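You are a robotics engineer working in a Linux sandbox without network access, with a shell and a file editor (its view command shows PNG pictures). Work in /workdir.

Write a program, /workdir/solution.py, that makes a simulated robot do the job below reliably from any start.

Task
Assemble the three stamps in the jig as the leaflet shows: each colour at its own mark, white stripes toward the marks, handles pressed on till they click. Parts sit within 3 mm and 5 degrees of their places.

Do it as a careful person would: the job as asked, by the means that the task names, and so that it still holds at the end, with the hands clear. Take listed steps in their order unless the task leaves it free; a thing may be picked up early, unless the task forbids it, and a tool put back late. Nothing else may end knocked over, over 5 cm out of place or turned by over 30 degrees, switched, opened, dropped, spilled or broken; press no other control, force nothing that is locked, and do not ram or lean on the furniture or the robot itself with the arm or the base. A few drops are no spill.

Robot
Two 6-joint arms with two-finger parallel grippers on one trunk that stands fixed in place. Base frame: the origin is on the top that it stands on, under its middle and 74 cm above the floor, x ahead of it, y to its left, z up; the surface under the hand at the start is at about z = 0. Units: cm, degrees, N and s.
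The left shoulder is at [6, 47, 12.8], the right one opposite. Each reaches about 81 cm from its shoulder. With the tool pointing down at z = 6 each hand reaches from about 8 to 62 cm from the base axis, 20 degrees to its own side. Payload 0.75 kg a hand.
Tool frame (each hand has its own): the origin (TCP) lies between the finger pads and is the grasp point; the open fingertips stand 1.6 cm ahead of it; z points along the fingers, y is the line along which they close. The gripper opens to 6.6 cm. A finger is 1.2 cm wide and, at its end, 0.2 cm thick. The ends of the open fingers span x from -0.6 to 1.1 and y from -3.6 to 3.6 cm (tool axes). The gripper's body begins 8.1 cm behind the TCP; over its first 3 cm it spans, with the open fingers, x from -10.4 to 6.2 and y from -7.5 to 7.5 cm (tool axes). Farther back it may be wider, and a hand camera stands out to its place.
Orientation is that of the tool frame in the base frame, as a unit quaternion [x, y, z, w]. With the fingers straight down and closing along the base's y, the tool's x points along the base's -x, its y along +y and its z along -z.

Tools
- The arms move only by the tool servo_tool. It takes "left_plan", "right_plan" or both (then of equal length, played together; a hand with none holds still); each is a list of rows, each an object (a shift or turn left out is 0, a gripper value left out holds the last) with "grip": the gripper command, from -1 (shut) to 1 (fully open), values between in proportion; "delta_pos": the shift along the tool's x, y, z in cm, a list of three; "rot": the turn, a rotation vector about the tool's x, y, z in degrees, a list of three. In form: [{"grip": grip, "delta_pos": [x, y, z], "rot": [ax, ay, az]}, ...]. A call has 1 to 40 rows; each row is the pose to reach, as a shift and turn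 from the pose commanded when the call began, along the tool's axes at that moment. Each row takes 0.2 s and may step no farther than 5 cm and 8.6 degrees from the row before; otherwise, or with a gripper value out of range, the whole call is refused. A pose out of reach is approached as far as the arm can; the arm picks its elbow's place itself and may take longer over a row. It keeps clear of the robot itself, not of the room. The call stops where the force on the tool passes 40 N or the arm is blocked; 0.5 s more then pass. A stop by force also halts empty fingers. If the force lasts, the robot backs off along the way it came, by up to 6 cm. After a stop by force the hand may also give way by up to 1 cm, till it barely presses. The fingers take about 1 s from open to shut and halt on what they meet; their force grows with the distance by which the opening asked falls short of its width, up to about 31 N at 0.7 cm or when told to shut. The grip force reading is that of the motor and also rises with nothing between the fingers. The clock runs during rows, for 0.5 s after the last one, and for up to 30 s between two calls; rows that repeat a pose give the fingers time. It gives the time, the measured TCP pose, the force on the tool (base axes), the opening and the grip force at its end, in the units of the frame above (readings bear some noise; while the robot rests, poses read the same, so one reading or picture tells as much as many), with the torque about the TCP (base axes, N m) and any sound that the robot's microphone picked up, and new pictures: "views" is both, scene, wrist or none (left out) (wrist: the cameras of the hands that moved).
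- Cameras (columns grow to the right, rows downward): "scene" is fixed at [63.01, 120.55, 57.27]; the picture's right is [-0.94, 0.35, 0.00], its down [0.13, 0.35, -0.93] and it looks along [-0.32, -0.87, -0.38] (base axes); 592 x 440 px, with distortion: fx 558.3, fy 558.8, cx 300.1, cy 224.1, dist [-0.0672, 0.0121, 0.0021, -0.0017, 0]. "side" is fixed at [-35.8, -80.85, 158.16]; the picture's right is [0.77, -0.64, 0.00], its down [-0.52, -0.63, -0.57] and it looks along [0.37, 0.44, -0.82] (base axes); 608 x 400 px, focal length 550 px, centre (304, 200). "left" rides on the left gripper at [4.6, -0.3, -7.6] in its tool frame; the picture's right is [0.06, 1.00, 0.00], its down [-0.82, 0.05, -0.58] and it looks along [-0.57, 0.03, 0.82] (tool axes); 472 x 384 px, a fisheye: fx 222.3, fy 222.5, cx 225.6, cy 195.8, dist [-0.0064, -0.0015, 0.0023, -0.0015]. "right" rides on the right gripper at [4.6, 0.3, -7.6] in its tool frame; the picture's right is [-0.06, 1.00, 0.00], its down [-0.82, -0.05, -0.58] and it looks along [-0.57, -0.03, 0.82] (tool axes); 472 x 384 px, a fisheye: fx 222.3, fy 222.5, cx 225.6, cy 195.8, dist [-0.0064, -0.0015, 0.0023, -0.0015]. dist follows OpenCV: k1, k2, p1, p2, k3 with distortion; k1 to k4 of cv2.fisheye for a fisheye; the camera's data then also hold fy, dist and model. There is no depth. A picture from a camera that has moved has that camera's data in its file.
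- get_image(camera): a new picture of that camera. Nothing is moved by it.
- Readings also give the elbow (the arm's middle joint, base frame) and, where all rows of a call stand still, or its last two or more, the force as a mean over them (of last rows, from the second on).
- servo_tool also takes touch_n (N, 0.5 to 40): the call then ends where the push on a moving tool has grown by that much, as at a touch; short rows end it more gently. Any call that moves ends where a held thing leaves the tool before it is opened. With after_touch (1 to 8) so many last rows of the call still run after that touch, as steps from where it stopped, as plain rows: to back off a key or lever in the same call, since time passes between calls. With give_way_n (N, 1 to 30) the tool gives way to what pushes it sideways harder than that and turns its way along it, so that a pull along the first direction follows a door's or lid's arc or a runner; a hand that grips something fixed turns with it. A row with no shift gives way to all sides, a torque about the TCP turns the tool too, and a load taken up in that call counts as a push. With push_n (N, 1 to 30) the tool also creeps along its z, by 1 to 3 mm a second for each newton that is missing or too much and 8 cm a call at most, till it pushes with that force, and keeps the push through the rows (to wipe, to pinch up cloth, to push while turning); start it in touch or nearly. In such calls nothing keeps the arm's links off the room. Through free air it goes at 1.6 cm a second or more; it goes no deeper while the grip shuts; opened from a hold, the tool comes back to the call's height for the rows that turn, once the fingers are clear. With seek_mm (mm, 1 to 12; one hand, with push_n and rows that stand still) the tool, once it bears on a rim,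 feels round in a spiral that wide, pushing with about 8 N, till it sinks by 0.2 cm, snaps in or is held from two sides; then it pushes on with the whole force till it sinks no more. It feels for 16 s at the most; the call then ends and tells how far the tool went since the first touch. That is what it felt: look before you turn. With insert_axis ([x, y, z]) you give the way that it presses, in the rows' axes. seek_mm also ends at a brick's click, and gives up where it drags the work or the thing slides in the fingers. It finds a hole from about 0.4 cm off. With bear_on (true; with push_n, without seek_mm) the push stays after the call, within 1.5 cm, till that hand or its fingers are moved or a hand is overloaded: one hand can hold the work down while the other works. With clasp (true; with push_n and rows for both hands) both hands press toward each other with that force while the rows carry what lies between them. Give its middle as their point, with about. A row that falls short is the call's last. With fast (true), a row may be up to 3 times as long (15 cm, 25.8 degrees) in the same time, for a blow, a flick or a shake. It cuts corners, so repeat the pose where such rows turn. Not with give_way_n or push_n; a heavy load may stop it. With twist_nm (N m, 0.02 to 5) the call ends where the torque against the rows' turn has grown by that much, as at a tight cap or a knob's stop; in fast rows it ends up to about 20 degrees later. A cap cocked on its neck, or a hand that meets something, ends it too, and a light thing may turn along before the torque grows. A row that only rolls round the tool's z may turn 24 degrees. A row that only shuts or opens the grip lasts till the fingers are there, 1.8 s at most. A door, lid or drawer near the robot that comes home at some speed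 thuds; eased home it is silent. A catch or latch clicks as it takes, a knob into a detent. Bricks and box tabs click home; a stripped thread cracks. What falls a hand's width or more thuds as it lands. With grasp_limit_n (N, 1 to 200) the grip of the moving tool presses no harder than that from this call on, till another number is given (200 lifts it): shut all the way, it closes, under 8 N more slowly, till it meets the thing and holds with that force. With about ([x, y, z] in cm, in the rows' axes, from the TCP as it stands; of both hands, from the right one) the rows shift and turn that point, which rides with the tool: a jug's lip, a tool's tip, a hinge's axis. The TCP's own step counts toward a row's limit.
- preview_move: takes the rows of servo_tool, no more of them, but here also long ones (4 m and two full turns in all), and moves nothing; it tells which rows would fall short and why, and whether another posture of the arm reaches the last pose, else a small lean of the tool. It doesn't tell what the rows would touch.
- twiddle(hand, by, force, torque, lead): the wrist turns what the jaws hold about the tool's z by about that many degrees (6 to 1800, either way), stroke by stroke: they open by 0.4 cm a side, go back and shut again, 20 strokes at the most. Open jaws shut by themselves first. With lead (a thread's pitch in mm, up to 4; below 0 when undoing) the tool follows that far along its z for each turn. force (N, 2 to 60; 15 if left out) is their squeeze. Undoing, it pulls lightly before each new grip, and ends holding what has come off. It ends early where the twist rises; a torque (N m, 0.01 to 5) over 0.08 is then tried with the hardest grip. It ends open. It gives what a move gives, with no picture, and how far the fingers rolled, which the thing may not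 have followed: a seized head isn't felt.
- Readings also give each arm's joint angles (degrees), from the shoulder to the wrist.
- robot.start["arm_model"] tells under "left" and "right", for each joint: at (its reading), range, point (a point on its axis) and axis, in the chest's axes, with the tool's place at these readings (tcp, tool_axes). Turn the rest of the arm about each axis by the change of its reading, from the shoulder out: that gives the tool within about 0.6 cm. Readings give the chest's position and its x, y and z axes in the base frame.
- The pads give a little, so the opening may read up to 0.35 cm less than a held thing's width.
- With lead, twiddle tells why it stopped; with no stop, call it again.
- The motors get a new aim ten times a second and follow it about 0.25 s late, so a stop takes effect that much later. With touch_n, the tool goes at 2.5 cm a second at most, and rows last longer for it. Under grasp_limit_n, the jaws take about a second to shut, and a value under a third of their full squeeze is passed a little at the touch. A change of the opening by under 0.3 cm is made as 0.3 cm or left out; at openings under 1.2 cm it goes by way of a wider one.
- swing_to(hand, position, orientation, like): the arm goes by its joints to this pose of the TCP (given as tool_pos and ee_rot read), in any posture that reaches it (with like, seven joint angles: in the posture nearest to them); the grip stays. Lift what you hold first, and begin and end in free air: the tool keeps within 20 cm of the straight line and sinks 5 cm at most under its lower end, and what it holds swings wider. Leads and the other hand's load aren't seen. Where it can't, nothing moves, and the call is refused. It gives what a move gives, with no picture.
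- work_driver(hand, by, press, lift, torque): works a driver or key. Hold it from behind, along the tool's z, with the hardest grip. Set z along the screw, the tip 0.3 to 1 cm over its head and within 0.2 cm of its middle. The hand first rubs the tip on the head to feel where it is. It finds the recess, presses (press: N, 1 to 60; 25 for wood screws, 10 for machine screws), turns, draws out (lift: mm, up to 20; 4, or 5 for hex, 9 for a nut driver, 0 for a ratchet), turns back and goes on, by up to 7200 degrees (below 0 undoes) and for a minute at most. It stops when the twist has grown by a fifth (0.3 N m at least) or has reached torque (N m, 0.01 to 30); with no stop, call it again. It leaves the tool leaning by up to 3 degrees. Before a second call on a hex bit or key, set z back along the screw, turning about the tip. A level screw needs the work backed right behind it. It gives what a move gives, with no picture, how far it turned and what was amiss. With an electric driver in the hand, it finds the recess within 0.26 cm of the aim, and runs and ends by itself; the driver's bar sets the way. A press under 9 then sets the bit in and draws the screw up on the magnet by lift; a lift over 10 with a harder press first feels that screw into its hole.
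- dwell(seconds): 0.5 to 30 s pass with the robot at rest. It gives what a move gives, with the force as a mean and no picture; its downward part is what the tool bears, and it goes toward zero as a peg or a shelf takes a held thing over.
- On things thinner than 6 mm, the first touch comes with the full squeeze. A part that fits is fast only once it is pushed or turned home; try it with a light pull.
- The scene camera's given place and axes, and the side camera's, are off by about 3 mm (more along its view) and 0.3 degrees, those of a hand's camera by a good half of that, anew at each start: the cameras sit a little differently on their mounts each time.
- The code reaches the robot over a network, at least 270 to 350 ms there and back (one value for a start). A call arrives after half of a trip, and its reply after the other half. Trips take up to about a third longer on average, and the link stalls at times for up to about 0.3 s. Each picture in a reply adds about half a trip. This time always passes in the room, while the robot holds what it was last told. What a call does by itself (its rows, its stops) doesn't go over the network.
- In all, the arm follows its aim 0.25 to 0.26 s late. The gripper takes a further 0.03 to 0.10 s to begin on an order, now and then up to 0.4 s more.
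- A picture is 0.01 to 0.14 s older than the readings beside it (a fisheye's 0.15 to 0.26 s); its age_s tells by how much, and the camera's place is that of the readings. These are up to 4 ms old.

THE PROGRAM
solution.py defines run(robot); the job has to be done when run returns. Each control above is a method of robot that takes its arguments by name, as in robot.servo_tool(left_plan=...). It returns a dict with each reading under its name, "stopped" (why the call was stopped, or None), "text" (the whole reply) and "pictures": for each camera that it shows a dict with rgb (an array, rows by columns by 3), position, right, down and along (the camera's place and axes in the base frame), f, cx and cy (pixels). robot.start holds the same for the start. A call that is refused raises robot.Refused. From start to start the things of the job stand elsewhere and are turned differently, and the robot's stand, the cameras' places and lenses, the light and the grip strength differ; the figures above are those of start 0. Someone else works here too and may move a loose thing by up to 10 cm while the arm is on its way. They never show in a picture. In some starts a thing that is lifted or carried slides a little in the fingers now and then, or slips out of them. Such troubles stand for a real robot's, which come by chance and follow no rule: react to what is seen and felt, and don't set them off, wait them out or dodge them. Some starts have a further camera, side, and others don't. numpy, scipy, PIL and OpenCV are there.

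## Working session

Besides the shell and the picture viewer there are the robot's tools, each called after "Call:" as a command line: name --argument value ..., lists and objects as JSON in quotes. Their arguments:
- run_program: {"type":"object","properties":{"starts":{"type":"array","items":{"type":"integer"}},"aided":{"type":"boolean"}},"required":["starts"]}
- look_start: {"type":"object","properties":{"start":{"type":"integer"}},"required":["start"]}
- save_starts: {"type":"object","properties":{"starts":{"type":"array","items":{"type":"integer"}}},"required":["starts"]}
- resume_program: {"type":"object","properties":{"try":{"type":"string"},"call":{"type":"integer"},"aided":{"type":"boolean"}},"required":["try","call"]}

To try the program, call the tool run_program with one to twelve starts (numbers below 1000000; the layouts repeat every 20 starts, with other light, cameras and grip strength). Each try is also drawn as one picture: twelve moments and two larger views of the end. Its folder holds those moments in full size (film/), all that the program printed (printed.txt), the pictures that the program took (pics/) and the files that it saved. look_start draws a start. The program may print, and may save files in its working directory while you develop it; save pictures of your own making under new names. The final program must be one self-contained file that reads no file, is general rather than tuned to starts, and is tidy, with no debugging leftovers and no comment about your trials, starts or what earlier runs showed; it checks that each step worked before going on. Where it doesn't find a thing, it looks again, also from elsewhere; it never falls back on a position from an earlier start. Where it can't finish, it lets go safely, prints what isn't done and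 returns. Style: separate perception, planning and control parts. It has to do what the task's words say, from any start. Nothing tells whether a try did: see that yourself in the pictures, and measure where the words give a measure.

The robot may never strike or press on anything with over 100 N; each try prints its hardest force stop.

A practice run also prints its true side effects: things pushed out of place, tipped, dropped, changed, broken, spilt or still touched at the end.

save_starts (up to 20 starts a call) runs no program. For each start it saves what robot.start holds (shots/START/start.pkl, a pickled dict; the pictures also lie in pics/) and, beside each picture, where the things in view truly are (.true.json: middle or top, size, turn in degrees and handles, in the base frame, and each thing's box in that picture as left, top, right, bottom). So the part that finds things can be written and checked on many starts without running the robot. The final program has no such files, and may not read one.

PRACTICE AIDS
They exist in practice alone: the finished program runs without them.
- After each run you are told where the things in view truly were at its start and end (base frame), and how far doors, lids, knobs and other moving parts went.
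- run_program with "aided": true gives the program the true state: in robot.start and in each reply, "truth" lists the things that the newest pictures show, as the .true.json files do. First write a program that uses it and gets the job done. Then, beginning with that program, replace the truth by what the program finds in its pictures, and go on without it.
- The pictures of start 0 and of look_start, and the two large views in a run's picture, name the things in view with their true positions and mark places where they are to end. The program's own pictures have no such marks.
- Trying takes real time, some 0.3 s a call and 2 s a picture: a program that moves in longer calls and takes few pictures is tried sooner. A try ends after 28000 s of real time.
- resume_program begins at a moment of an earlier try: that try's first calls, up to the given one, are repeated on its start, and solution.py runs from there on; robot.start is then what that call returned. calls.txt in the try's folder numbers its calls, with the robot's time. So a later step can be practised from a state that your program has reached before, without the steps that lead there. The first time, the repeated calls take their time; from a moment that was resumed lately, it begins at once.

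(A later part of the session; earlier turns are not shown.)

```bash
cd /workdir; cat src/a_*.py src/b_*.py
```

```text
import contextlib
import functools
import itertools
import re
from dataclasses import dataclass, field

import cv2
import numpy as np
from scipy import ndimage
from scipy.spatial.transform import Rotation

# ---------------------------------------------------------------- geometry
# Poses are 4 x 4 matrices, lengths are in cm.

DOWN = np.diag([-1.0, 1.0, -1.0])        # the hand straight down, its camera toward the robot


def pose(position=(0, 0, 0), rotation=None):
    result = np.eye(4)
    result[:3, 3] = position
    if rotation is not None:
        result[:3, :3] = rotation
    return result


def turn(vector):
    """Rotation matrix of a rotation vector in degrees."""
    return cv2.Rodrigues(np.radians(np.asarray(vector, float)))[0]


def turn_vector(rotation):
    return Rotation.from_matrix(rotation[:3, :3]).as_rotvec(degrees=True)


def flat(x, y, z, yaw=0.0):
    return pose((x, y, z), turn((0, 0, yaw)))


def raised(T, height):
    return pose((0, 0, height)) @ T


def inverse(T):
    return pose(-T[:3, :3].T @ T[:3, 3], T[:3, :3].T)


def apply(T, points):
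    return np.asarray(points, float) @ T[:3, :3].T + T[:3, 3]


def step(vector):
    """Pose of a shift (cm) and a rotation vector (degrees)."""
    return pose(vector[:3], turn(vector[3:6]))


def difference(start, end):
    """The step from one pose to another, in the axes of the first."""
    between = inverse(start) @ end
    return np.r_[between[:3, 3], turn_vector(between)]


def yaw_of(T):
    return np.degrees(np.arctan2(T[1, 0] - T[0, 1], T[0, 0] + T[1, 1]))


def tilt_of(T):
    return np.degrees(np.arccos(np.clip(T[2, 2], -1, 1)))


def wrap(angle):
    return (angle + 180) % 360 - 180


def unit(vectors):
    vectors = np.asarray(vectors, float)
    return vectors / np.maximum(np.linalg.norm(vectors, axis=-1, keepdims=True), 1e-9)


def norm(vector):
    return float(np.linalg.norm(vector))


# ------------------------------------------------------- shapes of the things
# A thing's frame has its origin in the middle of its underside, z up, y along
# its length, and its stripe (the jig: its marks) toward -x.

NOTHING, GREY, SHADE, WHITE, DARK, HOLE, RED, GREEN, BLUE, FINGER = range(10)
COLOURS = {RED: "red", GREEN: "green", BLUE: "blue"}


class Shape:
    """Convex solids, each of one material, and the edges that may show in a picture."""

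    def __init__(self):
        self.solids = []
        self.edges = []

    def add(self, lower, upper, material, rims=(True, True), uprights=True):
        """Adds the solid between two anticlockwise rings of corners."""
        lower, upper = np.asarray(lower, float), np.asarray(upper, float)
        sides = unit(np.cross(np.roll(lower, -1, 0) - lower, upper - lower))
        normals = np.vstack([sides, (0, 0, -1), (0, 0, 1)])
        corners = np.vstack([lower, upper])
        middle = corners.mean(0)
        radius = np.linalg.norm(corners - middle, axis=1).max()
        self.solids.append((normals, (corners @ normals.T).max(0), material, middle, radius))
        for ring, shown in zip((lower, upper), rims):
            if shown:
                self.outline(ring)
        if uprights:
            self.edges += list(zip(lower, upper))

    def outline(self, ring):
        self.edges += list(zip(ring, np.roll(ring, -1, 0)))

    def box(self, width, length, bottom, top, material, at=(0, 0), radius=0.0, edges=True):
        self.add(ring(width, length, bottom, at, radius), ring(width, length, top, at, radius),
                 material, (edges, edges), edges)

    def patch(self, corners, material):
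        """A flat print on an upward face."""
        self.add(corners, corners + (0, 0, 0.01), material, (False, True), False)

    def walls(self, width, length, thickness, bottom, top, material, at=(0, 0), edges=True):
        for side in (-1, 1):
            self.box(thickness, length, bottom, top, material, edges=False,
                     at=(at[0] + side * (width - thickness) / 2, at[1]))
            self.box(width, thickness, bottom, top, material, edges=False,
                     at=(at[0], at[1] + side * (length - thickness) / 2))
        for inset in (0, 2 * thickness) if edges else ():
            lower, upper = (ring(width - inset, length - inset, z, at) for z in (bottom, top))
            self.outline(lower)
            self.outline(upper)
            self.edges += list(zip(lower, upper))


def ring(width, length, z, at=(0, 0), radius=0.0):
    """Corners of a rectangle, rounded if it has a radius."""
    corners = []
    for quarter, (sx, sy) in enumerate(((1, 1), (-1, 1), (-1, -1), (1, -1))):
        for angle in np.radians(90 * quarter + np.linspace(0, 90, 4 if radius > 0.3 else 2 if radius else 1)):
            corners.append((at[0] + sx * (width / 2 - radius) + radius * np.cos(angle),
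                            at[1] + sy * (length / 2 - radius) + radius * np.sin(angle), z))
    return np.array(corners)


def circle(diameter, z, at, corners=10):
    angles = np.arange(corners) * 2 * np.pi / corners
    return np.c_[at[0] + diameter / 2 * np.cos(angles), at[1] + diameter / 2 * np.sin(angles),
                 np.full(corners, z)]


@dataclass(frozen=True)
class Kind:
    name: str
    width: float
    length: float
    height: float            # of its body
    top: float               # of its highest point
    striped: bool
    tips: float              # how far above its underside the fingertips grip it
    entry: float             # height of its underside where it first meets its seat ...
    seat: float              # ... and where it rests, both above the table


COVER = Kind("dust cover", 3.4, 5.6, 1.5, 1.5, False, 0.65, 1.9, 1.42)
DIE = Kind("die holder", 2.66, 4.87, 2.55, 4.11, True, 1.5, 2.85, 1.62)
HOUSING = Kind("housing", 3.39, 5.6, 1.81, 1.81, False, 0.65, 4.17, 2.92)
HANDLE = Kind("handle", 3.19, 5.6, 2.19, 2.19, True, 0.8, 5.73, 4.73)
LAYERS = (COVER, DIE, HOUSING, HANDLE)

JIG_WIDTH, JIG_LENGTH, PLATE_TOP = 8.62, 25.4, 1.42
POCKET_X, MARK_X, PITCH = 0.82, -2.98, 8.2
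MARK_WIDTH, MARK_LENGTH = 1.4, 5.2
POST_Y = 1.11


@functools.cache
def part_shape(kind, colour):
    shape = Shape()
    if kind is COVER:
        shape.walls(kind.width, kind.length, 0.28, 0, kind.height, SHADE)
        shape.walls(kind.width, kind.length, 0.28, kind.height, kind.height + 0.005, WHITE, edges=False)
        shape.box(kind.width - 0.1, kind.length - 0.1, 0, 0.2, SHADE, edges=False)
    elif kind is DIE:
        shape.box(kind.width, kind.length, 0, kind.height, colour)
        shape.box(0.51, 4.07, 1.89, 2.62, WHITE, at=(-1.15, 0))
        for at in ((0, -POST_Y), (0, POST_Y)):
            shape.add(circle(0.7, kind.height, at), circle(0.7, 3.8, at), GREY)
            shape.add(circle(0.7, 3.8, at), circle(0.54, kind.top, at), GREY, (False, True))
    elif kind is HOUSING:
        shape.box(kind.width, kind.length, 0, kind.height, DARK)
        for at in ((0, -POST_Y), (0, POST_Y)):
            shape.patch(circle(0.83, kind.height, at, 12), HOLE)
    else:
        shape.box(kind.width, kind.length, 0, kind.height, colour, radius=0.68)
        shape.box(0.57, 4.07, 1.83, 2.2, WHITE, at=(-1.373, 0))
        shape.patch(ring(1.85, 4.27, kind.height, (0.25, 0)), WHITE)
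    return shape


@functools.cache
def jig_shape(colours):
    """The jig, with the colours of its marks in the order of rising y."""
    shape = Shape()
    shape.box(JIG_WIDTH, JIG_LENGTH, 0, PLATE_TOP, GREY)
    for y, colour in zip((-PITCH, 0, PITCH), colours):
        shape.walls(4.3, 6.5, 0.355, PLATE_TOP, COVER.entry, DARK, (POCKET_X, y))
        shape.patch(ring(MARK_WIDTH, MARK_LENGTH, PLATE_TOP, (MARK_X, y)), colour)
    return shape


FINGERTIPS, FINGER_X = 1.66, 0.37        # the middle of the fingers' ends, along the tool's z and x


def finger_section(z):
    """Where a finger begins and ends along the tool's x, and how thick it is."""
    return np.array([-0.12, 0.86, 0.2]) + (FINGERTIPS - z) * np.array([-0.17, 0.195, 0.45])


def finger_shape(gap):
    """The two fingers in the tool's frame; its edges are the outline that the hand's camera sees of their ends."""
    shape = Shape()
    for side in (-1, 1):
        rings = [ring(last - first, thickness, z, ((first + last) / 2, side * (gap + thickness) / 2))
                 for z, (first, last, thickness) in ((FINGERTIPS, finger_section(FINGERTIPS)), (-1, finger_section(-1)),
                                                     (-2.7, finger_section(-2.7)), (-2.7, (-1.5, 2.0, 6.5)),
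                                                     (-7, (-3.2, 3.2, 6.5)))]
        shape.add(rings[2], rings[0], FINGER, (False, False), False)
        shape.add(rings[4], rings[3], FINGER, (False, False), False)
        inner_far, inner_near, outer_near = (2, 3, 0) if side > 0 else (1, 0, 3)
        shape.edges += [(rings[0][inner_far], rings[1][inner_far]), (rings[0][inner_far], rings[0][inner_near]),
                        (rings[0][outer_near], rings[1][outer_near])]
    return shape
```

```bash
cd /workdir; cat src/c_*.py src/d_*.py
```

```text
# ---------------------------------------------------------------- perception


def camera_pose(picture):
    axes = np.array([picture["right"], picture["down"], picture["along"]]).T
    return pose(picture["position"], Rotation.from_matrix(axes).as_matrix())


class View:
    """A picture from a hand's fisheye camera."""

    IMAGE_CIRCLE = 238.0

    def __init__(self, picture, tool, mount, gap):
        self.image = picture["rgb"].astype(np.float32)
        self.focal = np.array([picture["f"], picture.get("fy", picture["f"])])
        self.centre = np.array([picture["cx"], picture["cy"]])
        self.distortion = np.r_[1.0, picture["dist"]][::-1]
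        self.tool, self.pose, self.gap = tool, tool @ mount, gap
        self.fingers = (finger_shape(gap), inverse(mount))

    def project(self, points):
        """Pixels of points in the camera's frame."""
        aside = np.maximum(np.hypot(points[..., 0], points[..., 1]), 1e-9)
        angle = np.arctan2(aside, points[..., 2])
        radius = angle * np.polyval(self.distortion, angle ** 2)
        return points[..., :2] * (radius / aside)[..., None] * self.focal + self.centre

    def rays(self, pixels):
        offset = (pixels - self.centre) / self.focal
        angle = radius = np.maximum(np.linalg.norm(offset, axis=-1), 1e-9)
        for _ in range(4):
            angle = radius / np.polyval(self.distortion, np.minimum(angle, 1.4) ** 2)
        return np.concatenate([offset * (np.sin(angle) / radius)[..., None], np.cos(angle)[..., None]], -1)

    def contains(self, pixels, margin=0.0):
        size = np.array(self.image.shape[1::-1]) - 1
        return (np.all((pixels >= margin) & (pixels <= size - margin), axis=-1)
                & (np.linalg.norm(pixels - self.centre, axis=-1) < self.IMAGE_CIRCLE - margin))

    def shows(self, points):
        """Whether points of the base frame are in the picture, and not behind the fingers."""
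        placed = apply(inverse(self.pose), points)
        hidden = cast(unit(placed).reshape(-1, 3), [self.fingers])[1].reshape(placed.shape[:-1]) == FINGER
        return self.contains(self.project(placed), 2) & ~hidden & (unit(placed)[..., 1] < 0.45)

    def slant(self, point):
        """Angle between the line of sight to a point and the vertical."""
        return np.degrees(np.arccos(unit(self.pose[:3, 3] - point)[2]))

    def colours(self, pixels):
        table = pixels.astype(np.float32).reshape(len(pixels), -1, 2)
        return cv2.remap(self.image, table, None, cv2.INTER_LINEAR).reshape(*pixels.shape[:-1], 3)


def likeness(colours, material):
    """How much colours look like a material; a clear edge makes a step of about 0.5."""
    r, g, b = colours[..., 0], colours[..., 1], colours[..., 2]
    peak = np.maximum(np.maximum(r, g), b) + 20
    if material == RED:
        return np.clip(np.minimum(r - g, r - 2 * g + b) / peak, 0, 1)
    if material == GREEN:
        return np.clip(np.minimum(g - r, 4 * (g - b)) / peak, 0, 1)
    if material == BLUE:
        return np.clip(np.minimum(b - r, 2 * (b - g)) / peak, 0, 1)
    if material in (WHITE, SHADE):
        white = np.minimum(np.minimum(r, g), b)
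        return white / 170 + 0.25 * (white / 255) ** 10
    brightness = np.log((r + g + b) / 3 + 25)
    return -0.7 * brightness if material in (DARK, HOLE, FINGER) else brightness


def cast(rays, scene):
    """Distance, material, normal and owner of what each ray meets first.

    The scene is a list of shapes with their poses in the camera's frame."""
    distance = np.full(len(rays), np.inf)
    material = np.full(len(rays), NOTHING)
    normal = np.zeros((len(rays), 3))
    owner = np.full(len(rays), -1)
    for index, (shape, T) in enumerate(scene):
        eye, local = inverse(T)[:3, 3], rays @ T[:3, :3]
        for normals, offsets, stuff, middle, radius in shape.solids:
            away = middle - eye
            near = np.nonzero(away @ away - (local @ away) ** 2 < radius ** 2)[0]
            if not len(near):
                continue
            slope = local[near] @ normals.T
            slope[np.abs(slope) < 1e-9] = 1e-9
            reach = (offsets - normals @ eye) / slope
            entries = np.where(slope < 0, reach, -np.inf)
            entry = entries.max(1)
            hit = (entry < np.where(slope > 0, reach, np.inf).min(1)) & (entry > 0) & (entry < distance[near])
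            near = near[hit]
            distance[near], material[near], owner[near] = entry[hit], stuff, index
            normal[near] = normals[entries[hit].argmax(1)] @ T[:3, :3].T
    return distance, material, normal, owner


@dataclass
class Probes:
    """Points on the visible edges of a shape, and how each edge should look."""
    points: np.ndarray       # in the shape's frame
    pixels: np.ndarray
    across: np.ndarray       # unit vector in the picture, away from the telling material
    telling: np.ndarray      # the material that marks the edge (GREY: the brighter side)
    weight: np.ndarray
    span: np.ndarray         # length of edge that the point stands for, in pixels
    source: np.ndarray


def probe_edges(view, shape, T, others, reach, spacing):
    """Leaves out what is hidden, and where an edge of another thing lies within reach (pixels)."""
    starts, ends = np.array(shape.edges).transpose(1, 0, 2)
    lengths = np.linalg.norm(view.project(apply(T, ends)) - view.project(apply(T, starts)), axis=1)
    counts = np.where(lengths < 2, 0, np.clip(np.round(lengths / spacing), 1, 40)).astype(int)
    edge = np.repeat(np.arange(len(counts)), counts)
    share = (np.arange(len(edge)) - np.repeat(np.cumsum(counts) - counts, counts) + 0.5) / counts[edge]
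    points = starts[edge] + share[:, None] * (ends - starts)[edge]
    placed = apply(T, points)
    pixels = view.project(placed)
    along = unit(view.project(apply(T, points + 0.01 * unit(ends - starts)[edge])) - pixels)
    across = along[:, ::-1] * (1, -1)
    beside = pixels + np.array([-2.0, -0.1, 0.1, 2.0, -reach - 2, reach + 2])[:, None, None] * across
    hits = cast(view.rays(beside).reshape(-1, 3), [(shape, T)] + others)
    distance, material, normal, owner = (h.reshape(6, len(points), *h.shape[1:]) for h in hits)
    alone = ((owner[4:] == 0) | (owner[[0, 3]] == 0) | (material[4:] == material[[0, 3]])).all(0)
    depth = np.linalg.norm(placed, axis=1)
    touching = (np.abs(distance[1:3] - depth) < 0.12) & (owner[1:3] == 0)
    stuff = np.where(material == SHADE, WHITE, material)
    shown = (touching.any(0) & (distance[1:3] > depth - 0.12).all(0) & alone
             & ((material[:4] != FINGER) | (owner[:4] == 0)).all(0)
             & (stuff[0] == stuff[1]) & (stuff[2] == stuff[3]) & view.contains(pixels, 5))
    fold = material[1] == material[2]
    upward = normal @ T[:3, 2]
    with np.errstate(invalid="ignore"):
        lighter = upward[1] - upward[2] + 0.4 * np.clip(np.nan_to_num(distance[2] - distance[1]), -1, 1)
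    wide = (np.abs(upward[0] - upward[1]) < 0.3) & (np.abs(upward[2] - upward[3]) < 0.3)
    shown &= ~fold | ((np.abs(lighter) > 0.3) & wide)
    first = np.where(fold, lighter > 0, material[1] > material[2])
    telling = np.where(fold, GREY, np.maximum(material[1], material[2]))
    span = lengths[edge] / counts[edge]
    weight = np.where(telling <= SHADE, 0.3, np.where(stuff[1] == stuff[2], 0.5, 1.0)) * np.minimum(span / spacing, 1)
    across = across * np.where(first, 1, -1)[:, None]
    return Probes(*(a[shown] for a in (points, pixels, across, telling, weight, span, np.c_[edge, share])))


def find_edges(view, probes, reach):
    """Offset of the real edge from each probe, in pixels, and how clear it is (0 to 1)."""
    offsets = np.arange(-reach - 3, reach + 3.01, 0.5)
    along = probes.across[:, ::-1] * (1, -1) * probes.span[:, None]
    pixels = (probes.pixels[:, None, None] + offsets[:, None, None] * probes.across[:, None, None]
              + np.linspace(-0.4, 0.4, 5)[:, None] * along[:, None, None])
    profiles = view.colours(pixels).mean(2)
    alike = np.zeros(profiles.shape[:2])
    for material in np.unique(probes.telling):
        rows = probes.telling == material
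        alike[rows] = likeness(profiles[rows], material)
    drop = alike[:, 3:-9] - alike[:, 9:-3]
    shaded = probes.telling == SHADE
    drop[shaded] = np.linalg.norm(profiles[shaded, 3:-9] - profiles[shaded, 9:-3], axis=2) / 300
    middle = offsets[6:-6]
    drop *= view.contains(probes.pixels[:, None] + middle[:, None] * probes.across[:, None], 2)
    best = (np.minimum(drop, 0.3 + 0.2 * drop) * np.exp(-0.4 * (middle / reach) ** 2)).argmax(1)
    rows = np.arange(len(best))[:, None]
    clear = np.clip((drop[rows[:, 0], best] - 0.03) / 0.12, 0, 1)
    found = middle[best]
    for _ in range(3):
        index = np.clip(np.round((found - offsets[0]) * 2).astype(int), 5, len(offsets) - 6)
        window = index[:, None] + np.arange(-5, 6)
        local = profiles[rows, window]
        change = local[:, 1:3].mean(1) - local[:, -3:-1].mean(1)
        slope = np.einsum("nkc,nc->nk", local[:, :-1] - local[:, 1:], change)
        slope = np.maximum(slope - 0.3 * slope[:, 2:-2].max(1, keepdims=True), 0) + 1e-9
        places = offsets[window[:, :-1]] + 0.25
        slope *= np.exp(-0.5 * ((places - found[:, None]) / 1.5) ** 2)
        found = (slope * places).sum(1) / slope.sum(1)
    return found, clear


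@dataclass
class Fit:
    pose: np.ndarray         # in the camera's frame
    support: float = 0.0     # share of the expected edges that lie where the pose puts them
    amount: float = 0.0      # weighted number of such edge points
    spread: np.ndarray = field(default_factory=lambda: np.full(6, np.inf))


def fit_pose(view, shape, T, others=(), reaches=(8, 5, 3, 2), prior=None, spacing=7.0):
    """Moves a shape till its edges lie on those of the picture.

    prior is a pose with its standard deviations along the shape's own axes."""
    expected, sigma = prior or (T, (3, 3, 3, 15, 15, 30))
    stiffness = 1 / np.asarray(sigma, float) ** 2
    fit = Fit(T)
    for reach in reaches:
        probes = probe_edges(view, shape, T, list(others), reach, spacing)
        if len(probes.points) < 8:
            return Fit(T)
        found, clear = find_edges(view, probes, reach)
        targets = probes.pixels + found[:, None] * probes.across
        arms = np.radians(np.cross(np.eye(3)[:, None], probes.points))
        motions = np.concatenate([np.broadcast_to(np.eye(3)[:, None], arms.shape), arms])
        for scale in np.geomspace(reach, max(0.6, reach / 4), 4):
            pixels = view.project(apply(T, probes.points))
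            misses = ((targets - pixels) * probes.across).sum(1)
            shifted = view.project(apply(T, probes.points + 1e-3 * motions))
            jacobian = ((shifted - pixels) * probes.across).sum(2).T / 1e-3
            weights = probes.weight * clear / (1 + (misses / scale) ** 2) ** 2 / max(0.8, reach / 3) ** 2
            normal = jacobian.T @ (weights[:, None] * jacobian) + np.diag(stiffness)
            move = np.linalg.solve(normal, jacobian.T @ (weights * misses) + stiffness * difference(T, expected))
            T = T @ step(move)
        agree = probes.weight * clear * np.exp(-0.5 * ((misses - jacobian @ move) / 0.9) ** 2)
        fit = Fit(T, agree.sum() / probes.weight.sum(), agree.sum(), np.sqrt(np.diag(np.linalg.inv(normal))))
    return fit



@dataclass(eq=False)
class Part:
    kind: Kind
    colour: int              # WHITE and DARK for covers and housings
    pose: np.ndarray         # in the base frame
    support: float = 0.0

    @property
    def shape(self):
        return part_shape(self.kind, self.colour)

    @property
    def name(self):
        return f"{COLOURS[self.colour]} {self.kind.name}" if self.kind.striped else self.kind.name

    @property
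    def middle(self):
        return apply(self.pose, (0, 0, self.kind.height / 2))


@dataclass
class Jig:
    colours: tuple
    pose: np.ndarray

    @property
    def shape(self):
        return jig_shape(self.colours)


def fit_thing(view, thing, start=None, others=(), reaches=(8, 5, 3, 2), sigma=(3, 3, 1, 8, 8, 30)):
    """fit_pose for a part or the jig, with all poses in the base frame."""
    to_camera = inverse(view.pose)
    T = to_camera @ (thing.pose if start is None else start)
    scene = [view.fingers] + [(other.shape, to_camera @ other.pose) for other in others]
    fit = fit_pose(view, thing.shape, T, scene, reaches, (T, sigma))
    fit.pose = view.pose @ fit.pose
    return fit


def find_mount(view):
    """The camera's exact pose on the hand, from the outline of the fingers; None if that does not show."""
    shape, T = view.fingers
    fit = fit_pose(view, shape, T, (), (12, 8, 5, 3, 2), (T, (0.3, 0.3, 0.3, 0.1, 0.1, 0.2)), 4.0)
    return inverse(fit.pose) if fit.support > 0.6 else None


class PlanView:
    """A picture laid flat on a level plane, to search it for rectangles."""

    SCALE = 4                # pixels per cm
    SLANT = 0.95             # tangent of the flattest line of sight

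    def __init__(self, view, height):
        half = int(self.SCALE * self.SLANT * (view.pose[2, 3] - height))
        self.size = 2 * half + 1
        self.origin = view.pose[:2, 3] - half / self.SCALE
        grid = np.stack(np.meshgrid(*[np.arange(self.size)] * 2), -1)
        points = np.dstack([self.origin + grid / self.SCALE, np.full(grid.shape[:2], height)])
        pixels = view.project(apply(inverse(view.pose), points))
        self.image = view.colours(pixels)
        self.valid = view.shows(points) & (np.linalg.norm(grid - half, axis=2) < half)

    def map_of(self, material):
        alike = likeness(self.image, material).astype(np.float32)
        alike[~self.valid] = np.median(alike[self.valid])
        return alike

    def peaks(self, values, score, least, count):
        """x, y and yaw of the best places for a pattern; score rates it where it runs along the columns."""
        middle, size = ((self.size - 1) / 2,) * 2, (self.size, self.size)
        yaws, scores = range(0, 180, 10), []
        for yaw in yaws:
            turning = cv2.getRotationMatrix2D(middle, yaw, 1)
            turned = cv2.warpAffine(values, turning, size, borderMode=cv2.BORDER_REPLICATE)
            scores.append(cv2.warpAffine(score(turned), turning, size, flags=cv2.INTER_LINEAR | cv2.WARP_INVERSE_MAP))
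        best = ndimage.gaussian_filter(np.max(scores, axis=0), 0.5) * self.valid
        found = np.argwhere((best > least) & (best == ndimage.maximum_filter(best, 4 * self.SCALE + 1)))
        return [(*(self.origin + np.array([column, row]) / self.SCALE),
                 yaws[np.argmax([layer[row, column] for layer in scores])])
                for row, column in sorted(found, key=lambda place: -best[tuple(place)])[:count]]

    def rectangles(self, material, width, length, count):
        """Rectangles that look more like the material than what lies round them."""
        alike = self.map_of(material)
        if material in COLOURS:
            disc = cv2.getStructuringElement(cv2.MORPH_ELLIPSE, (3 * self.SCALE + 1,) * 2)
            alike = cv2.morphologyEx(np.minimum(alike, 0.3), cv2.MORPH_CLOSE, disc)
        across, along = (int(self.SCALE * side / 2) for side in (width, length))

        def contrast(values):
            beside, beyond = cv2.blur(values, (3, 2 * along + 1)), cv2.blur(values, (2 * across + 1, 3))
            around = np.sort([np.roll(beside, side * (across + 3), 1) for side in (-1, 1)]
                             + [np.roll(beyond, side * (along + 3), 0) for side in (-1, 1)], axis=0)
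            return cv2.blur(values, (2 * across + 1, 2 * along + 1)) - (around[2] + around[3]) / 2

        return self.peaks(alike, contrast, 0.04, count)

    def hole_pairs(self, count):
        dark = ndimage.gaussian_filter(self.map_of(HOLE), 0.5)
        spots = cv2.dilate(cv2.morphologyEx(dark, cv2.MORPH_TOPHAT, np.ones((7, 7))), np.ones((2, 2)))
        apart = round(POST_Y * self.SCALE)
        return self.peaks(spots, lambda values: np.minimum(np.roll(values, apart, 0), np.roll(values, -apart, 0))
                          - values, 0.12, count)

    def part_places(self, colour):
        """Where parts of some colour may be."""
        if colour == DARK:
            return self.hole_pairs(5) + self.rectangles(DARK, 3.4, 5.6, 4)
        return self.rectangles(WHITE, 3.4, 5.6, 6) if colour == WHITE else self.rectangles(colour, 3.3, 5.5, 3)


def find_jig(view):
    """The jig, known by three marks of different colours in a row; None if it does not show."""
    plan = PlanView(view, PLATE_TOP)
    marks = {colour: [np.array(found[:2]) for found in plan.rectangles(colour, MARK_WIDTH, MARK_LENGTH, 3)]
             for colour in COLOURS}
    best, most = None, 0
    for colours in itertools.permutations(COLOURS):
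        for first, middle, last in itertools.product(*(marks[colour] for colour in colours)):
            if abs(norm(last - first) - 2 * PITCH) < 2.5 and norm((first + last) / 2 - middle) < 1.2:
                yaw = np.degrees(np.arctan2(*(last - first)[::-1])) - 90
                jig = Jig(colours, flat(*(first + middle + last) / 3, 0, yaw) @ flat(-MARK_X, 0, 0))
                fit = fit_thing(view, jig, reaches=(12, 8, 5, 3, 2), sigma=(3, 3, 2, 4, 4, 10))
                if fit.support > 0.5 and fit.amount > most:
                    best, most = Jig(colours, fit.pose), fit.amount
    return best


def surface(view, part, others):
    """Colours of the pixels where a part should show, and its materials there."""
    to_camera = inverse(view.pose)
    corners = view.project(apply(to_camera @ part.pose, np.reshape(part.shape.edges, (-1, 3))))
    pixels = np.stack(np.meshgrid(*np.linspace(corners.min(0), corners.max(0), 36).T), -1).reshape(-1, 2)
    scene = [(thing.shape, to_camera @ thing.pose) for thing in (part, *others)] + [view.fingers]
    _, material, _, owner = cast(view.rays(pixels), scene)
    own = (owner == 0) & view.contains(pixels, 2)
    return view.colours(pixels)[own], material[own]


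def resemblance(view, part, others=(), holes=False):
    """Share of a part's pixels that have the colour that they should have; halved if holes are wanted and missing."""
    colours, material = surface(view, part, others)
    if len(material) < 100:
        return 0.0
    if part.colour in COLOURS:
        alike, painted = likeness(colours, part.colour), material == part.colour
        return np.mean((alike > np.clip(0.4 * np.percentile(alike, 75), 0.05, 0.15)) == painted)
    light = colours.mean(1)
    plain = np.ptp(colours, axis=1) < 0.3 * light + 15
    if part.colour == WHITE:
        return np.mean(plain & (light > 70))
    open_holes = (material == HOLE).any() and np.median(light[material == HOLE]) < 0.75 * np.median(light)
    return np.mean(plain & (light < 180)) * (0.5 if holes and not open_holes else 1.0)


def identify(view, kinds, colour, place, others):
    """The part that best explains a rectangle of some colour, at a place on a surface."""
    reach = np.clip(130 / (view.pose[2, 3] - place[2, 3] - 2), 4, 10)
    trials = []
    for kind in kinds:
        for turned, rolled in itertools.product((0, 180) if kind.striped else (0,), (0, -14, 14)):
            start = place @ flat(0, 0, 0.3 + kind.height / 2, turned) @ step((0, 0, 0, 0, rolled, 0))
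            part = Part(kind, colour, start @ flat(0, 0, -kind.height / 2))
            fit = fit_thing(view, part, None, others, (reach, 0.6 * reach, 0.35 * reach), (2, 2, 0.6, 6, 6, 20))
            part.pose = fit.pose
            part.support = fit.support * resemblance(view, part, others, holes=True)
            trials.append(part)
    part = max(trials, key=lambda trial: trial.support)
    fit = fit_thing(view, part, None, others, (3, 2))
    part.pose = fit.pose
    part.support = fit.support * resemblance(view, part, others, holes=True) * (fit.amount > 10)
    return part


def find_parts(view, known):
    """The loose parts that lie on the table or on a board under the camera, apart from the known things."""
    plan = PlanView(view, 1.8)
    parts = []
    for colour in (*COLOURS, DARK, WHITE):
        kinds = {DARK: (HOUSING,), WHITE: (COVER,)}.get(colour, (DIE, HANDLE))
        for x, y, yaw in plan.part_places(colour):
            if not any(covers(thing, (x, y)) for thing in [*known, *parts]):
                part = identify(view, kinds, colour, flat(x, y, 0, yaw), [*known, *parts])
                if part.support > 0.4:
                    parts.append(part)
    return parts


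def find_on_jig(view, kind, colour, jig, built):
    """A given part that lies anywhere on the jig, or on what is built there; None if none shows."""
    places = [jig.pose @ flat(POCKET_X + x, pocket + y, kind.seat, 0) for pocket in (-PITCH, 0, PITCH)
              for x, y in ((0, 0), (-1, 0), (1, 0), (0, -1), (0, 1))]
    for level in (PLATE_TOP, kind.entry):
        places += [flat(x, y, level - 0.3, yaw) for x, y, yaw in PlanView(view, level + kind.height).part_places(colour)]
    trials = [identify(view, (kind,), colour, place, [jig, *built]) for place in places
              if covers(jig, place[:3, 3]) and view.slant(place[:3, 3]) < 35]
    found = [part for part in trials if part.support > 0.55 and part.middle[2] > PLATE_TOP
             and not any(old.kind is kind and norm(old.middle - part.middle) < 1.2 for old in built)]
    return max(found, key=lambda part: part.support, default=None)


def covers(thing, place):
    """Whether a place lies within the outline of a part or of the jig."""
    size = (JIG_WIDTH, JIG_LENGTH) if isinstance(thing, Jig) else (thing.kind.width + 1, thing.kind.length + 1)
    return bool(np.all(np.abs(apply(inverse(thing.pose), (*place[:2], 1.5))[:2]) < np.array(size) / 2))


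def levelled(part):
    """A part's pose, set level if it leans less than the fit can tell."""
    if tilt_of(part.pose) > 4.5:
        return part.pose
    return flat(*part.middle, yaw_of(part.pose)) @ flat(0, 0, -part.kind.height / 2)


def refit(view, part, others, starts, sigma):
    """Renews a part's pose from the best of some starts near it."""
    reach = np.clip(90 / norm(part.middle - view.pose[:3, 3]), 4, 8)
    centred = part.pose @ flat(0, 0, part.kind.height / 2)
    trials = []
    for start in starts:
        start = centred @ step(start) @ flat(0, 0, -part.kind.height / 2)
        fit = fit_thing(view, part, start, others, (reach, 0.6 * reach, 3, 2), sigma)
        trials.append((fit.support * resemblance(view, Part(part.kind, part.colour, fit.pose), others), fit.pose))
    part.support, part.pose = max(trials, key=lambda trial: trial[0])


def hold_to(view, part, others, sigma):
    """Renews a part's pose within narrow bounds."""
    fit = fit_thing(view, part, None, others, (3, 2, 2), sigma)
    part.pose = fit.pose
    part.support = fit.support * resemblance(view, part, others)


def track(view, part, others):
    """Follows a resting part into a new view."""
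    shifts = [(0, 0), (0.4, 0), (-0.4, 0), (0, 0.4), (0, -0.4)]
    refit(view, part, others, [(x, y, 0, 0, 0, 0) for x, y in shifts], (0.6, 0.6, 0.4, 3, 3, 5))


def track_held(view, part, others):
    """Follows a part in the fingers. It can slide only along them and tip about the line between them.

    A change is believed only where the picture speaks clearly for it."""
    crosswise = abs(view.tool[:3, 1] @ part.pose[:3, 0]) > 0.7
    axes = [1, 0, 2, 4, 3, 5] if crosswise else slice(None)
    kept, crept, slid = (Part(part.kind, part.colour, part.pose) for _ in range(3))
    hold_to(view, kept, others, np.array([0.03, 0.02, 0.005, 0.1, 0.05, 0.2])[axes])
    hold_to(view, crept, others, np.array([0.08, 0.03, 0.08, 0.3, 1.0, 0.3])[axes])
    starts = np.array([(0, 0, 0, 0, 0, 0), (0.35, 0, 0, 0, 0, 0), (-0.35, 0, 0, 0, 0, 0), (0, 0, -0.45, 0, 0, 0),
                       (0, 0, 0.45, 0, 0, 0), (0, 0, 0, 0, 10, 0), (0, 0, 0, 0, -10, 0)])
    if crept.support < 0.8:
        refit(view, slid, others, starts[:, axes], np.array([0.5, 0.05, 0.5, 0.5, 8, 0.5])[axes])
    doubt = 0.08 if part.kind is COVER else 0.02
    trials = {kept: 0, crept: doubt, slid: 0.12 + 1.5 * doubt}
    part.pose = max(trials, key=lambda trial: trial.support - trials[trial]).pose
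    part.support = max(trial.support for trial in trials)


def fit_jig(view, jig, start, stacked, others):
    """Fits the jig; stacked are the parts in it, with poses in its frame."""
    fit = Fit(start)
    for reaches in ((12, 8, 5), (3, 2)):
        hiding = [Part(part.kind, part.colour, fit.pose @ part.pose) for part in stacked]
        fit = fit_thing(view, jig, fit.pose, hiding + list(others), reaches, (2, 2, 1, 3, 3, 5))
    return fit


def offset_from_seat(view, part, others):
    """How far a part lies from the pose that it should rest in; None if it is not seated there."""
    seat, settled = part.pose, Part(part.kind, part.colour, part.pose)
    track(view, part, others)
    hold_to(view, settled, others, (0.1, 0.1, 0.01, 0.1, 0.1, 1.5))
    miss = difference(seat, part.pose)
    note("seat", miss, settled.support, part.support)
    if part.support > 0.4 and norm(miss[:2]) < 0.45 and abs(miss[2]) < 0.3 and norm(miss[3:]) < 5:
        return miss
    miss = difference(seat, settled.pose)
    return miss if settled.support > max(0.4, part.support - 0.12) else None


def refit_stack(view, jig, stack, others):
    """Renews the places of the parts in one pocket, which have some play there; whether the uppermost shows."""
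    placed = [Part(part.kind, part.colour, jig.pose @ part.pose) for part in stack]
    for index in range(len(stack) - 1, 0 if len(stack) > 1 else -1, -1):
        part, hiding = placed[index], [jig, *others, *placed[:index], *placed[index + 1:]]
        fit = fit_thing(view, part, None, hiding, (5, 3, 2), (0.15, 0.15, 0.02, 0.2, 0.2, 1.5))
        change = difference(part.pose, fit.pose)
        note("stack", part.name, change, fit.support)
        if fit.support > 0.35:
            stack[index].pose = stack[index].pose @ flat(*change[:2], 0, change[5])
            part.pose = jig.pose @ stack[index].pose
        if part is placed[-1] and fit.support * resemblance(view, part, hiding) < 0.25:
            return False
    return True
```

```bash
cd /workdir; cat src/e_*.py src/f_*.py
```

```text
# ------------------------------------------------------------------ planning

BASE, SHOULDER, ELBOW, FOREARM, WRIST, ROLL = range(6)
OPENING = 6.6
HAND_RADIUS = 13.0               # of the gripper's body round the tool's axis
ROOM_BEHIND_JIG = 22.0           # the hand's body keeps within this where it can: the leaflet stands beyond
LONGEST_REACH = 55.5             # from the shoulder, for exact work with the hand upright
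FOOT_RADIUS, FOOT_HEIGHT = 11.5, 8.0     # the robot keeps its fingers out of about this room round an arm's foot
BODY = np.array([(x, y, -8.1) for x in np.linspace(-10.4, 6.2, 7) for y in np.linspace(-7.5, 7.5, 6)])


@dataclass(eq=False)
class Grasp:
    arm: object
    part: Part
    quarter: int             # the hand's turn on the part; at 0 the fingers take its ends, the camera sees its stripe
    offset: float            # of the fingers from the part's middle
    pitch: float             # of the hand about the line between the fingers
    slack: float             # how much wider than the part the fingers open
    direct: bool = False     # whether the part can go straight to its seat
    cost: float = 0.0

    APPROACH = 4.0

    @property
    def width(self):
        return self.part.kind.width if self.quarter % 2 else self.part.kind.length

    @property
    def gap(self):
        return min(OPENING, self.width + self.slack)

    @property
    def on_part(self):
        """The tool's pose in the part's frame."""
        kind = self.part.kind
        half = (kind.height - kind.tips) / 2
        return (flat(0, 0, kind.tips + half, 90 * self.quarter) @ step((self.offset, 0, 0, 0, self.pitch, 0))
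                @ pose((FINGER_X, 0, FINGERTIPS - half), DOWN))

    @property
    def pose(self):
        return self.part.pose @ self.on_part

    @property
    def approach(self):
        return self.pose @ pose((0, 0, -self.APPROACH))

    @property
    def lookout(self):
        """The upright pose from which the camera sees the part and what lies round it."""
        yaw = yaw_of(self.part.pose) + 90 * self.quarter
        return flat(*self.part.middle[:2], 11.5, yaw) @ pose((1.5, 0, 0), DOWN)

    @property
    def room_at_foot(self):
        points = np.vstack([apply(T, finger_points(self.gap)) for T in (self.pose, self.approach)])
        aside = np.linalg.norm(points[:, :2] - self.arm.chain.shoulder[:2], axis=1)
        return np.maximum(aside - FOOT_RADIUS, points[:, 2] - FOOT_HEIGHT).min()


@functools.cache
def finger_points(gap):
    """Points on the open fingers, in the tool's frame."""
    points = []
    for z in (*np.linspace(FINGERTIPS, -2.7, 9), -4, -5.5):
        first, last, thickness = finger_section(z)
        points += [(x, side * (gap / 2 + out), z)
                   for x in np.linspace(first - 0.1, last + 0.1, 3) for side in (-1, 1) for out in (0, thickness + 0.05)]
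    return np.array(points)


def clearance(points, things):
    """Least distance of points from parts and from the jig; below 0 where they are inside."""
    least = np.inf
    for thing in things:
        local = apply(inverse(thing.pose), points)
        if isinstance(thing, Jig):
            boxes = [(JIG_WIDTH, JIG_LENGTH, PLATE_TOP)]
        else:
            boxes = [(thing.kind.width, thing.kind.length, thing.kind.height), (0.7, 2 * POST_Y + 0.7, thing.kind.top)]
        for width, length, top in boxes:
            beyond = np.c_[np.abs(local[:, :2]) - (width / 2, length / 2), local[:, 2] - top]
            least = min(least, (np.linalg.norm(np.maximum(beyond, 0), axis=1) + np.minimum(beyond.max(1), 0)).min())
    return least


def toward_leaflet(points, jig):
    """How deep points go into the room behind the jig where the leaflet leans."""
    x, y, z = (points - jig.pose[:3, 3]).T
    return max(0, np.minimum(x - ROOM_BEHIND_JIG - 0.7 * (z - 10), 34 - np.abs(y)).max())


def cramped(room):
    return 10 * max(0, 0.5 - room) + 0.5 * max(0, 1.5 - room)


def serves(arm, arms, seat):
    """Whether an arm may work at a seat: it reaches it with ease, or no other is nearer."""
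    return arm.chain.radius(seat) <= max(LONGEST_REACH, min(other.chain.radius(seat) for other in arms))


def plan_grasps(part, seat, arms, jig, obstacles, failures):
    """The ways to take a part that the arms can reach, the best first; failures are arms and poses that did not work."""
    near = [thing for thing in obstacles if thing is not part and norm(thing.pose[:2, 3] - part.pose[:2, 3]) < 22]
    grasps = []
    for arm, quarter in itertools.product(arms, range(4)):
        if arm.chain.radius(part.pose) > LONGEST_REACH + 3:
            continue
        aside = 1.2 if quarter % 2 else 0.7
        for offset, pitch, slack in itertools.product((0, -aside, aside), (0, -15, 15, -30, 30), (1.5, 0.8)):
            grasp = Grasp(arm, part, quarter, offset, pitch, slack)
            grasp.direct = (serves(arm, arms, seat) and not offset and not pitch
                            and (quarter == 0 or (quarter == 2 and not part.kind.striped)))
            T = grasp.pose
            body = apply(T, BODY)
            room = min(clearance(np.vstack([apply(T, finger_points(grasp.gap)), body]), near), body[:, 2].min() - 1.5)
            failed = sum(other is arm and norm(difference(old, T) / (1, 1, 1, 20, 20, 20)) < 1 for other, old in failures)
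            grasp.cost = (3 * (not grasp.direct) + 0.3 * (quarter % 2) + 1.3 * abs(offset) + 0.04 * abs(pitch)
                          + 0.6 * (slack < 1) + cramped(room) + cramped(grasp.room_at_foot) + 2 * failed
                          + 3 * toward_leaflet(np.vstack([body, apply(grasp.lookout, BODY)]), jig)
                          + 0.01 * arm.chain.radius(T))
            grasps.append(grasp)
    return filter(within_reach, sorted(grasps, key=lambda grasp: grasp.cost))


def within_reach(grasp):
    chain = grasp.arm.chain
    if chain.radius(grasp.lookout) > LONGEST_REACH + 1.5:
        return False
    postures = [chain.solve(T, spare=10) for T in (grasp.lookout, raised(grasp.approach, 2.5), raised(grasp.pose, 9))]
    return all(joints is not None and abs(joints[ROLL] - postures[0][ROLL]) < 60 for joints in postures)


def plan_stopover(arm, arms, kind, in_hand, obstacles):
    """Where a held part can be put down to be taken anew, at best in reach of both arms; its pose there.

    A part that hangs aslant is put down aslant if the hand can't lean far enough."""
    options = []
    for x, y in itertools.product(range(15, 27, 2), (*range(-6, 7, 2), *range(-22, 23, 4))):
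        radii = [other.chain.radius(flat(x, y, 0)) for other in arms]
        room = min(clearance([(x, y, 0.5)], obstacles) - 3.5, 4.5)
        cost = 0.1 * abs(y) + 0.03 * abs(x - 21) + 6 * (max(radii) > LONGEST_REACH - 2) - room + cramped(room)
        for yaw, aslant in itertools.product(range(-150, 181, 30), (0, 0.5, 1)):
            turned = abs(yaw) if kind.striped else min(abs(yaw), 180 - abs(yaw))
            options.append((cost + 0.01 * turned + 4 * (turned > 60) + 0.2 * aslant * tilt_of(in_hand @ pose(rotation=DOWN))
                            + 0.01 * aslant, x, y, yaw, aslant))
    for _, x, y, yaw, aslant in sorted(options)[:600]:
        place = flat(x, y, 0, yaw)
        lean = np.cross((place @ inverse(in_hand))[:3, 2], (0, 0, -1))
        place[:3, :3] = turn(aslant * unit(lean) * np.degrees(np.arcsin(min(norm(lean), 1)))) @ place[:3, :3]
        place = raised(place, -apply(place, ring(kind.width, kind.length, 0))[:, 2].min())
        T = place @ inverse(in_hand)
        body = apply(T, BODY)
        if (all(arm.chain.solve(raised(T, height), spare=10) is not None for height in (9, 0))
                and min(clearance(body, obstacles), body[:, 2].min()) > 1.5):
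            return place
    return None


# ------------------------------------------------------------------- control


class Chain:
    """Kinematics of one arm."""

    JOINTS = [0, 1, 3, 4, 5, 6]          # of the seven that are read, these move

    def __init__(self, model, chest):
        self.axes = unit(np.array(model["axis"])[self.JOINTS]) @ chest[:3, :3].T
        self.points = apply(chest, np.array(model["point"])[self.JOINTS])
        self.rest = np.array(model["at"])[self.JOINTS]
        self.limits = np.array(model["range"])[self.JOINTS].T
        self.tool = chest @ pose(model["tcp"], Rotation.from_matrix(np.transpose(model["tool_axes"])).as_matrix())
        self.shoulder = self.points[SHOULDER]
        self.roll_sense = -np.sign(self.axes[ROLL] @ self.tool[:3, 2])

    def forward(self, joints):
        """The tool's pose, and its shift and turn in the base's axes for a degree of each joint."""
        T, axes, points = np.eye(4), [], []
        for axis, point, angle in zip(self.axes, self.points, joints - self.rest):
            axes.append(T[:3, :3] @ axis)
            points.append(apply(T, point))
            rotation = turn(axis * angle)
            T = T @ pose(point - rotation @ point, rotation)
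        T = T @ self.tool
        return T, np.vstack([np.radians(np.cross(axes, T[:3, 3] - points)).T, np.transpose(axes)])

    def solve(self, goal, seed=None, spare=0.0):
        """Joint angles for a pose of the tool; None where it is out of reach, with so many degrees to spare."""
        joints = np.array(self.guess(goal) if seed is None else seed, float)
        for _ in range(25):
            T, jacobian = self.forward(joints)
            error = np.r_[goal[:3, 3] - T[:3, 3], turn_vector(goal[:3, :3] @ T[:3, :3].T)]
            if np.abs(error).max() < 1e-3:
                joints[ROLL] = wrap(joints[ROLL])
                return joints if np.all(np.abs(joints - self.limits.mean(0)) < np.ptp(self.limits, axis=0) / 2 - spare) else None
            change = np.linalg.solve(jacobian.T @ jacobian + 1e-6 * np.eye(6), jacobian.T @ error)
            joints += change * min(1, 25 / np.abs(change).max())
        return None

    def guess(self, goal):
        joints = self.rest.copy()
        swing = wrap(self.bearing(goal) - self.bearing(self.tool))
        joints[BASE] += swing * self.axes[BASE, 2]
        joints[ROLL] += wrap(yaw_of(goal[:3, :3] @ self.tool[:3, :3].T) - swing) * self.roll_sense
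        return joints

    def bearing(self, T):
        return np.degrees(np.arctan2(*(T[:2, 3] - self.shoulder[:2])[::-1]))

    def radius(self, T):
        return norm(T[:2, 3] - self.shoulder[:2])


class Trouble(Exception):
    """A step did not go as planned."""


def line(start, end, stride):
    """Poses along the straight way between two poses, with a gentle start and end."""
    change = difference(start, end)
    count = int(np.ceil(1.25 * max(norm(change[:3]) / stride, norm(change[3:]) / 8, 0.1)))
    shares = np.arange(1, count + 1) / count
    return [start @ step(change * share) for share in shares - 0.2 * np.sin(2 * np.pi * shares) / (2 * np.pi)]


class Arm:
    """One arm. Its joints stick, so exact moves all end with the same stroke, whose lag is learnt."""

    STROKE = np.array([0.8, 0, 0, 1.3, 0, 1.2])      # degrees, for the joints that a descent leaves still
    RISE = 2.5
    STIFFNESS = 900.0                                # of the big joints, in N cm a degree

    def __init__(self, robot, hand):
        self.robot, self.hand, self.reply = robot, hand, robot.start
        chest = pose(self.reply["chest position"], np.transpose(self.reply["chest axes"]))
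        self.chain = Chain(self.reply["arm_model"][hand], chest)
        self.side = np.sign(self.chain.shoulder[1])
        self.home = pose((30, 30 * self.side, 21), DOWN)
        self.command = self.reading
        self.mount = inverse(self.reading) @ camera_pose(self.reply["pictures"][hand])
        self.lead = np.zeros(6)      # how far the joints' aims lie beyond them after a stroke
        self.strokes = 0             # since the last travel
        self.lean = np.zeros(3)      # how the hand truly leans against its readings, in the axes of the base joint
        self.load = None             # the width of what the fingers hold
        self.parked = False
        self.sounds = []

    # -- readings

    def read(self, name):
        return self.reply[f"{self.hand}_{name}"]

    @property
    def reading(self):
        return pose(self.read("tool_pos"), Rotation.from_quat(self.read("ee_rot")).as_matrix())

    @property
    def pose(self):
        return self.leaned(self.reading, 1)

    def leaned(self, T, sense):
        """Turns a read pose into a true one (sense 1), or the other way (-1)."""
        return pose(T[:3, 3], turn(sense * turn((0, 0, self.chain.bearing(T))) @ self.lean) @ T[:3, :3])

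    def look(self):
        self.send([self.command], views="wrist")
        return self.view()

    def view(self):
        return View(self.reply["pictures"][self.hand], self.pose, self.mount, self.read("finger_gap"))

    def calibrate(self):
        """Learns from the last picture how the camera sits on the hand; whether that worked."""
        mount = find_mount(self.view())
        self.mount = self.mount if mount is None else mount
        return mount is not None

    def level_by(self, view, level):
        """Learns the hand's lean from the pose of something level; corrects the view and that pose."""
        rotation = np.degrees(np.cross(level[:3, 2], (0, 0, 1)))
        self.lean += turn((0, 0, -self.chain.bearing(view.tool))) @ rotation
        correction = pose(view.tool[:3, 3], turn(rotation)) @ pose(-view.tool[:3, 3])
        view.pose, view.tool = correction @ view.pose, correction @ view.tool
        return correction @ level

    def heard_click(self):
        return any("snap" in sound or "click" in sound for sound in self.sounds)

    def check_load(self):
        if self.load and self.read("finger_gap") < self.load - 0.8:
            self.load = None
            raise Trouble("the part left the fingers")

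    # -- moves

    def joints_for(self, T):
        joints = self.chain.solve(T, spare=-4)
        if joints is None:
            raise Trouble(f"the {self.hand} arm can't reach {np.round(T[:3, 3], 1)}")
        return joints

    def rows(self, poses):
        changes = [difference(self.command, T).tolist() for T in poses]
        return [{"delta_pos": change[:3], "rot": change[3:]} for change in changes]

    def may_pass(self, poses):
        """Asks the robot whether it would go through some poses without coming too near to itself."""
        poses = [self.leaned(T, -1) for T in poses]
        halfway = self.chain.forward((self.joints_for(self.command) + self.joints_for(poses[0])) / 2)[0]
        return "fall short" not in self.robot.preview_move(**{f"{self.hand}_plan": self.rows([halfway, *poses])})["text"]

    def send(self, poses, gap=None, views="none"):
        """Commands a run of poses, one for each row."""
        self.parked = False
        for first in range(0, len(poses), 20):
            rows, T = self.rows(poses[first:first + 20]), poses[first:first + 20][-1]
            if gap is not None:
                rows = [{**row, "grip": float(np.clip(2 * gap / OPENING - 1, -1, 1))} for row in rows]
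            self.reply = self.robot.servo_tool(**{f"{self.hand}_plan": rows}, views=views)
            self.sounds += re.findall(r"heard: (.*)", self.reply["text"])
            short = norm(self.reading[:3, 3] - T[:3, 3]) > 4.5 or "out of reach" in self.reply["text"]
            self.command = self.reading if self.reply["stopped"] or short else T
            self.check_load()
            if self.reply["stopped"] or short:
                raise Trouble(self.reply["stopped"] or "the arm fell short")

    def shift(self, vector, stride=2.0):
        """Moves straight on from the commanded pose, along the base's axes."""
        self.send(line(self.command, pose(vector) @ self.command, stride))

    def travel(self, goal, height, limit=np.inf):
        """Goes up to a height, across, and down to a pose. It rolls the hand where that has room."""
        goal = self.leaned(goal, -1)
        start, end = (raised(T, max(0, height - T[2, 3])) for T in (self.command, goal))
        roll = (self.joints_for(end) - self.joints_for(start))[ROLL] * self.chain.roll_sense
        middle = (start[:3, 3] + end[:3, 3]) / 2
        if abs(roll) > 25:
            middle[0] = min(middle[0], limit - HAND_RADIUS)
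        aside = middle[:2] - self.chain.shoulder[:2]
        middle[:2] += unit(aside) * max(0, 2 * HAND_RADIUS - norm(aside))
        yaw = yaw_of(start[:3, :3] @ DOWN) + self.chain.bearing(pose(middle)) - self.chain.bearing(start)
        turning = [self.leaned(pose(middle, turn((0, 0, yaw + angle)) @ DOWN), -1)
                   for angle in np.linspace(0, roll, int(abs(roll) / 8) + 2)]
        if abs(roll) <= 25:
            turning = turning[len(turning) // 2:][:1]
        stride, self.strokes = 3.0 if self.load else 4.0, 0
        self.send(line(self.command, start, stride) + line(start, turning[0], stride) + turning[1:]
                  + line(turning[-1], end, stride) + line(end, goal, stride))

    def stroke(self, goal):
        """Comes down to a pose from a little above it."""
        goal = self.leaned(goal, -1)
        aim = self.joints_for(goal) + self.lead
        back = self.joints_for(raised(goal, self.RISE)) + self.lead - self.STROKE
        way = [self.chain.forward(joints)[0] for joints in np.linspace(back, aim, 9)]
        self.send(line(self.command, way[0], 2.0) + way + way[-1:])
        self.strokes += 1
        if self.reading[2, 3] < goal[2, 3] + 0.5 or self.strokes == 1:
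            lag = np.clip(wrap(aim - self.joints_for(self.reading)), -1.5, 1.5)
            self.lead += (lag - self.lead) * max(0.25, 1 / (self.strokes + 0.5))

    def settle(self, goal, tolerance, strokes=3):
        for _ in range(strokes):
            self.stroke(goal)
            miss = difference(self.pose, goal)
            if norm(miss[:2]) < tolerance and abs(miss[2]) < 0.15 + tolerance and norm(miss[3:]) < 12 * tolerance:
                break

    def touch_down(self, free, most):
        """Lowers the hand by a free way, and on in small steps till it stops following."""
        top, asked = self.pose[2, 3], 0
        for depth in (free, *np.arange(free + 0.25, most, 0.25)):
            self.shift((0, 0, asked - depth), 0.5)
            asked = depth
            if asked - (top - self.pose[2, 3]) > 0.45:
                break

    def move_joints(self, change, rows):
        aim = self.joints_for(self.command)
        poses = [self.chain.forward(aim + change * share)[0] for share in np.arange(1, rows + 1) / rows]
        self.send(poses + poses[-1:])

    def bear_down(self, force):
        """Adds to the hand's push straight down; a negative force eases it."""
        levers = np.degrees(self.chain.forward(self.joints_for(self.reading))[1][2])
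        levers[[BASE, FOREARM, WRIST, ROLL]] = 0
        self.move_joints(-force * levers / self.STIFFNESS, int(abs(force) / 5) + 1)

    def set_gap(self, gap):
        self.load = None
        self.send([self.command] * 4, gap)

    def grip(self, width):
        self.load = None
        self.send([self.command] * 7, 0.0)
        if abs(self.read("finger_gap") - width + 0.1) > 0.5:
            raise Trouble(f"the fingers shut to {self.read('finger_gap')} cm on a part of {width} cm")
        self.load = width

    def regain_command(self):
        """After a stop the commanded pose is not known exactly; this sets it anew, clear of the joints' ends."""
        joints = np.clip(self.joints_for(self.reading), self.chain.limits[0] + 8, self.chain.limits[1] - 8)
        self.swing_to(raised(self.chain.forward(joints)[0], 1))

    def swing_to(self, T):
        """Goes to a pose in free air by an absolute order, after which the commanded pose is known."""
        self.reply = self.robot.swing_to(hand=self.hand, position=T[:3, 3].tolist(),
                                         orientation=Rotation.from_matrix(T[:3, :3]).as_quat().tolist(),
                                         like=np.insert(self.joints_for(T), 2, 0).tolist())
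        self.command = self.reading if self.reply["stopped"] else T
```

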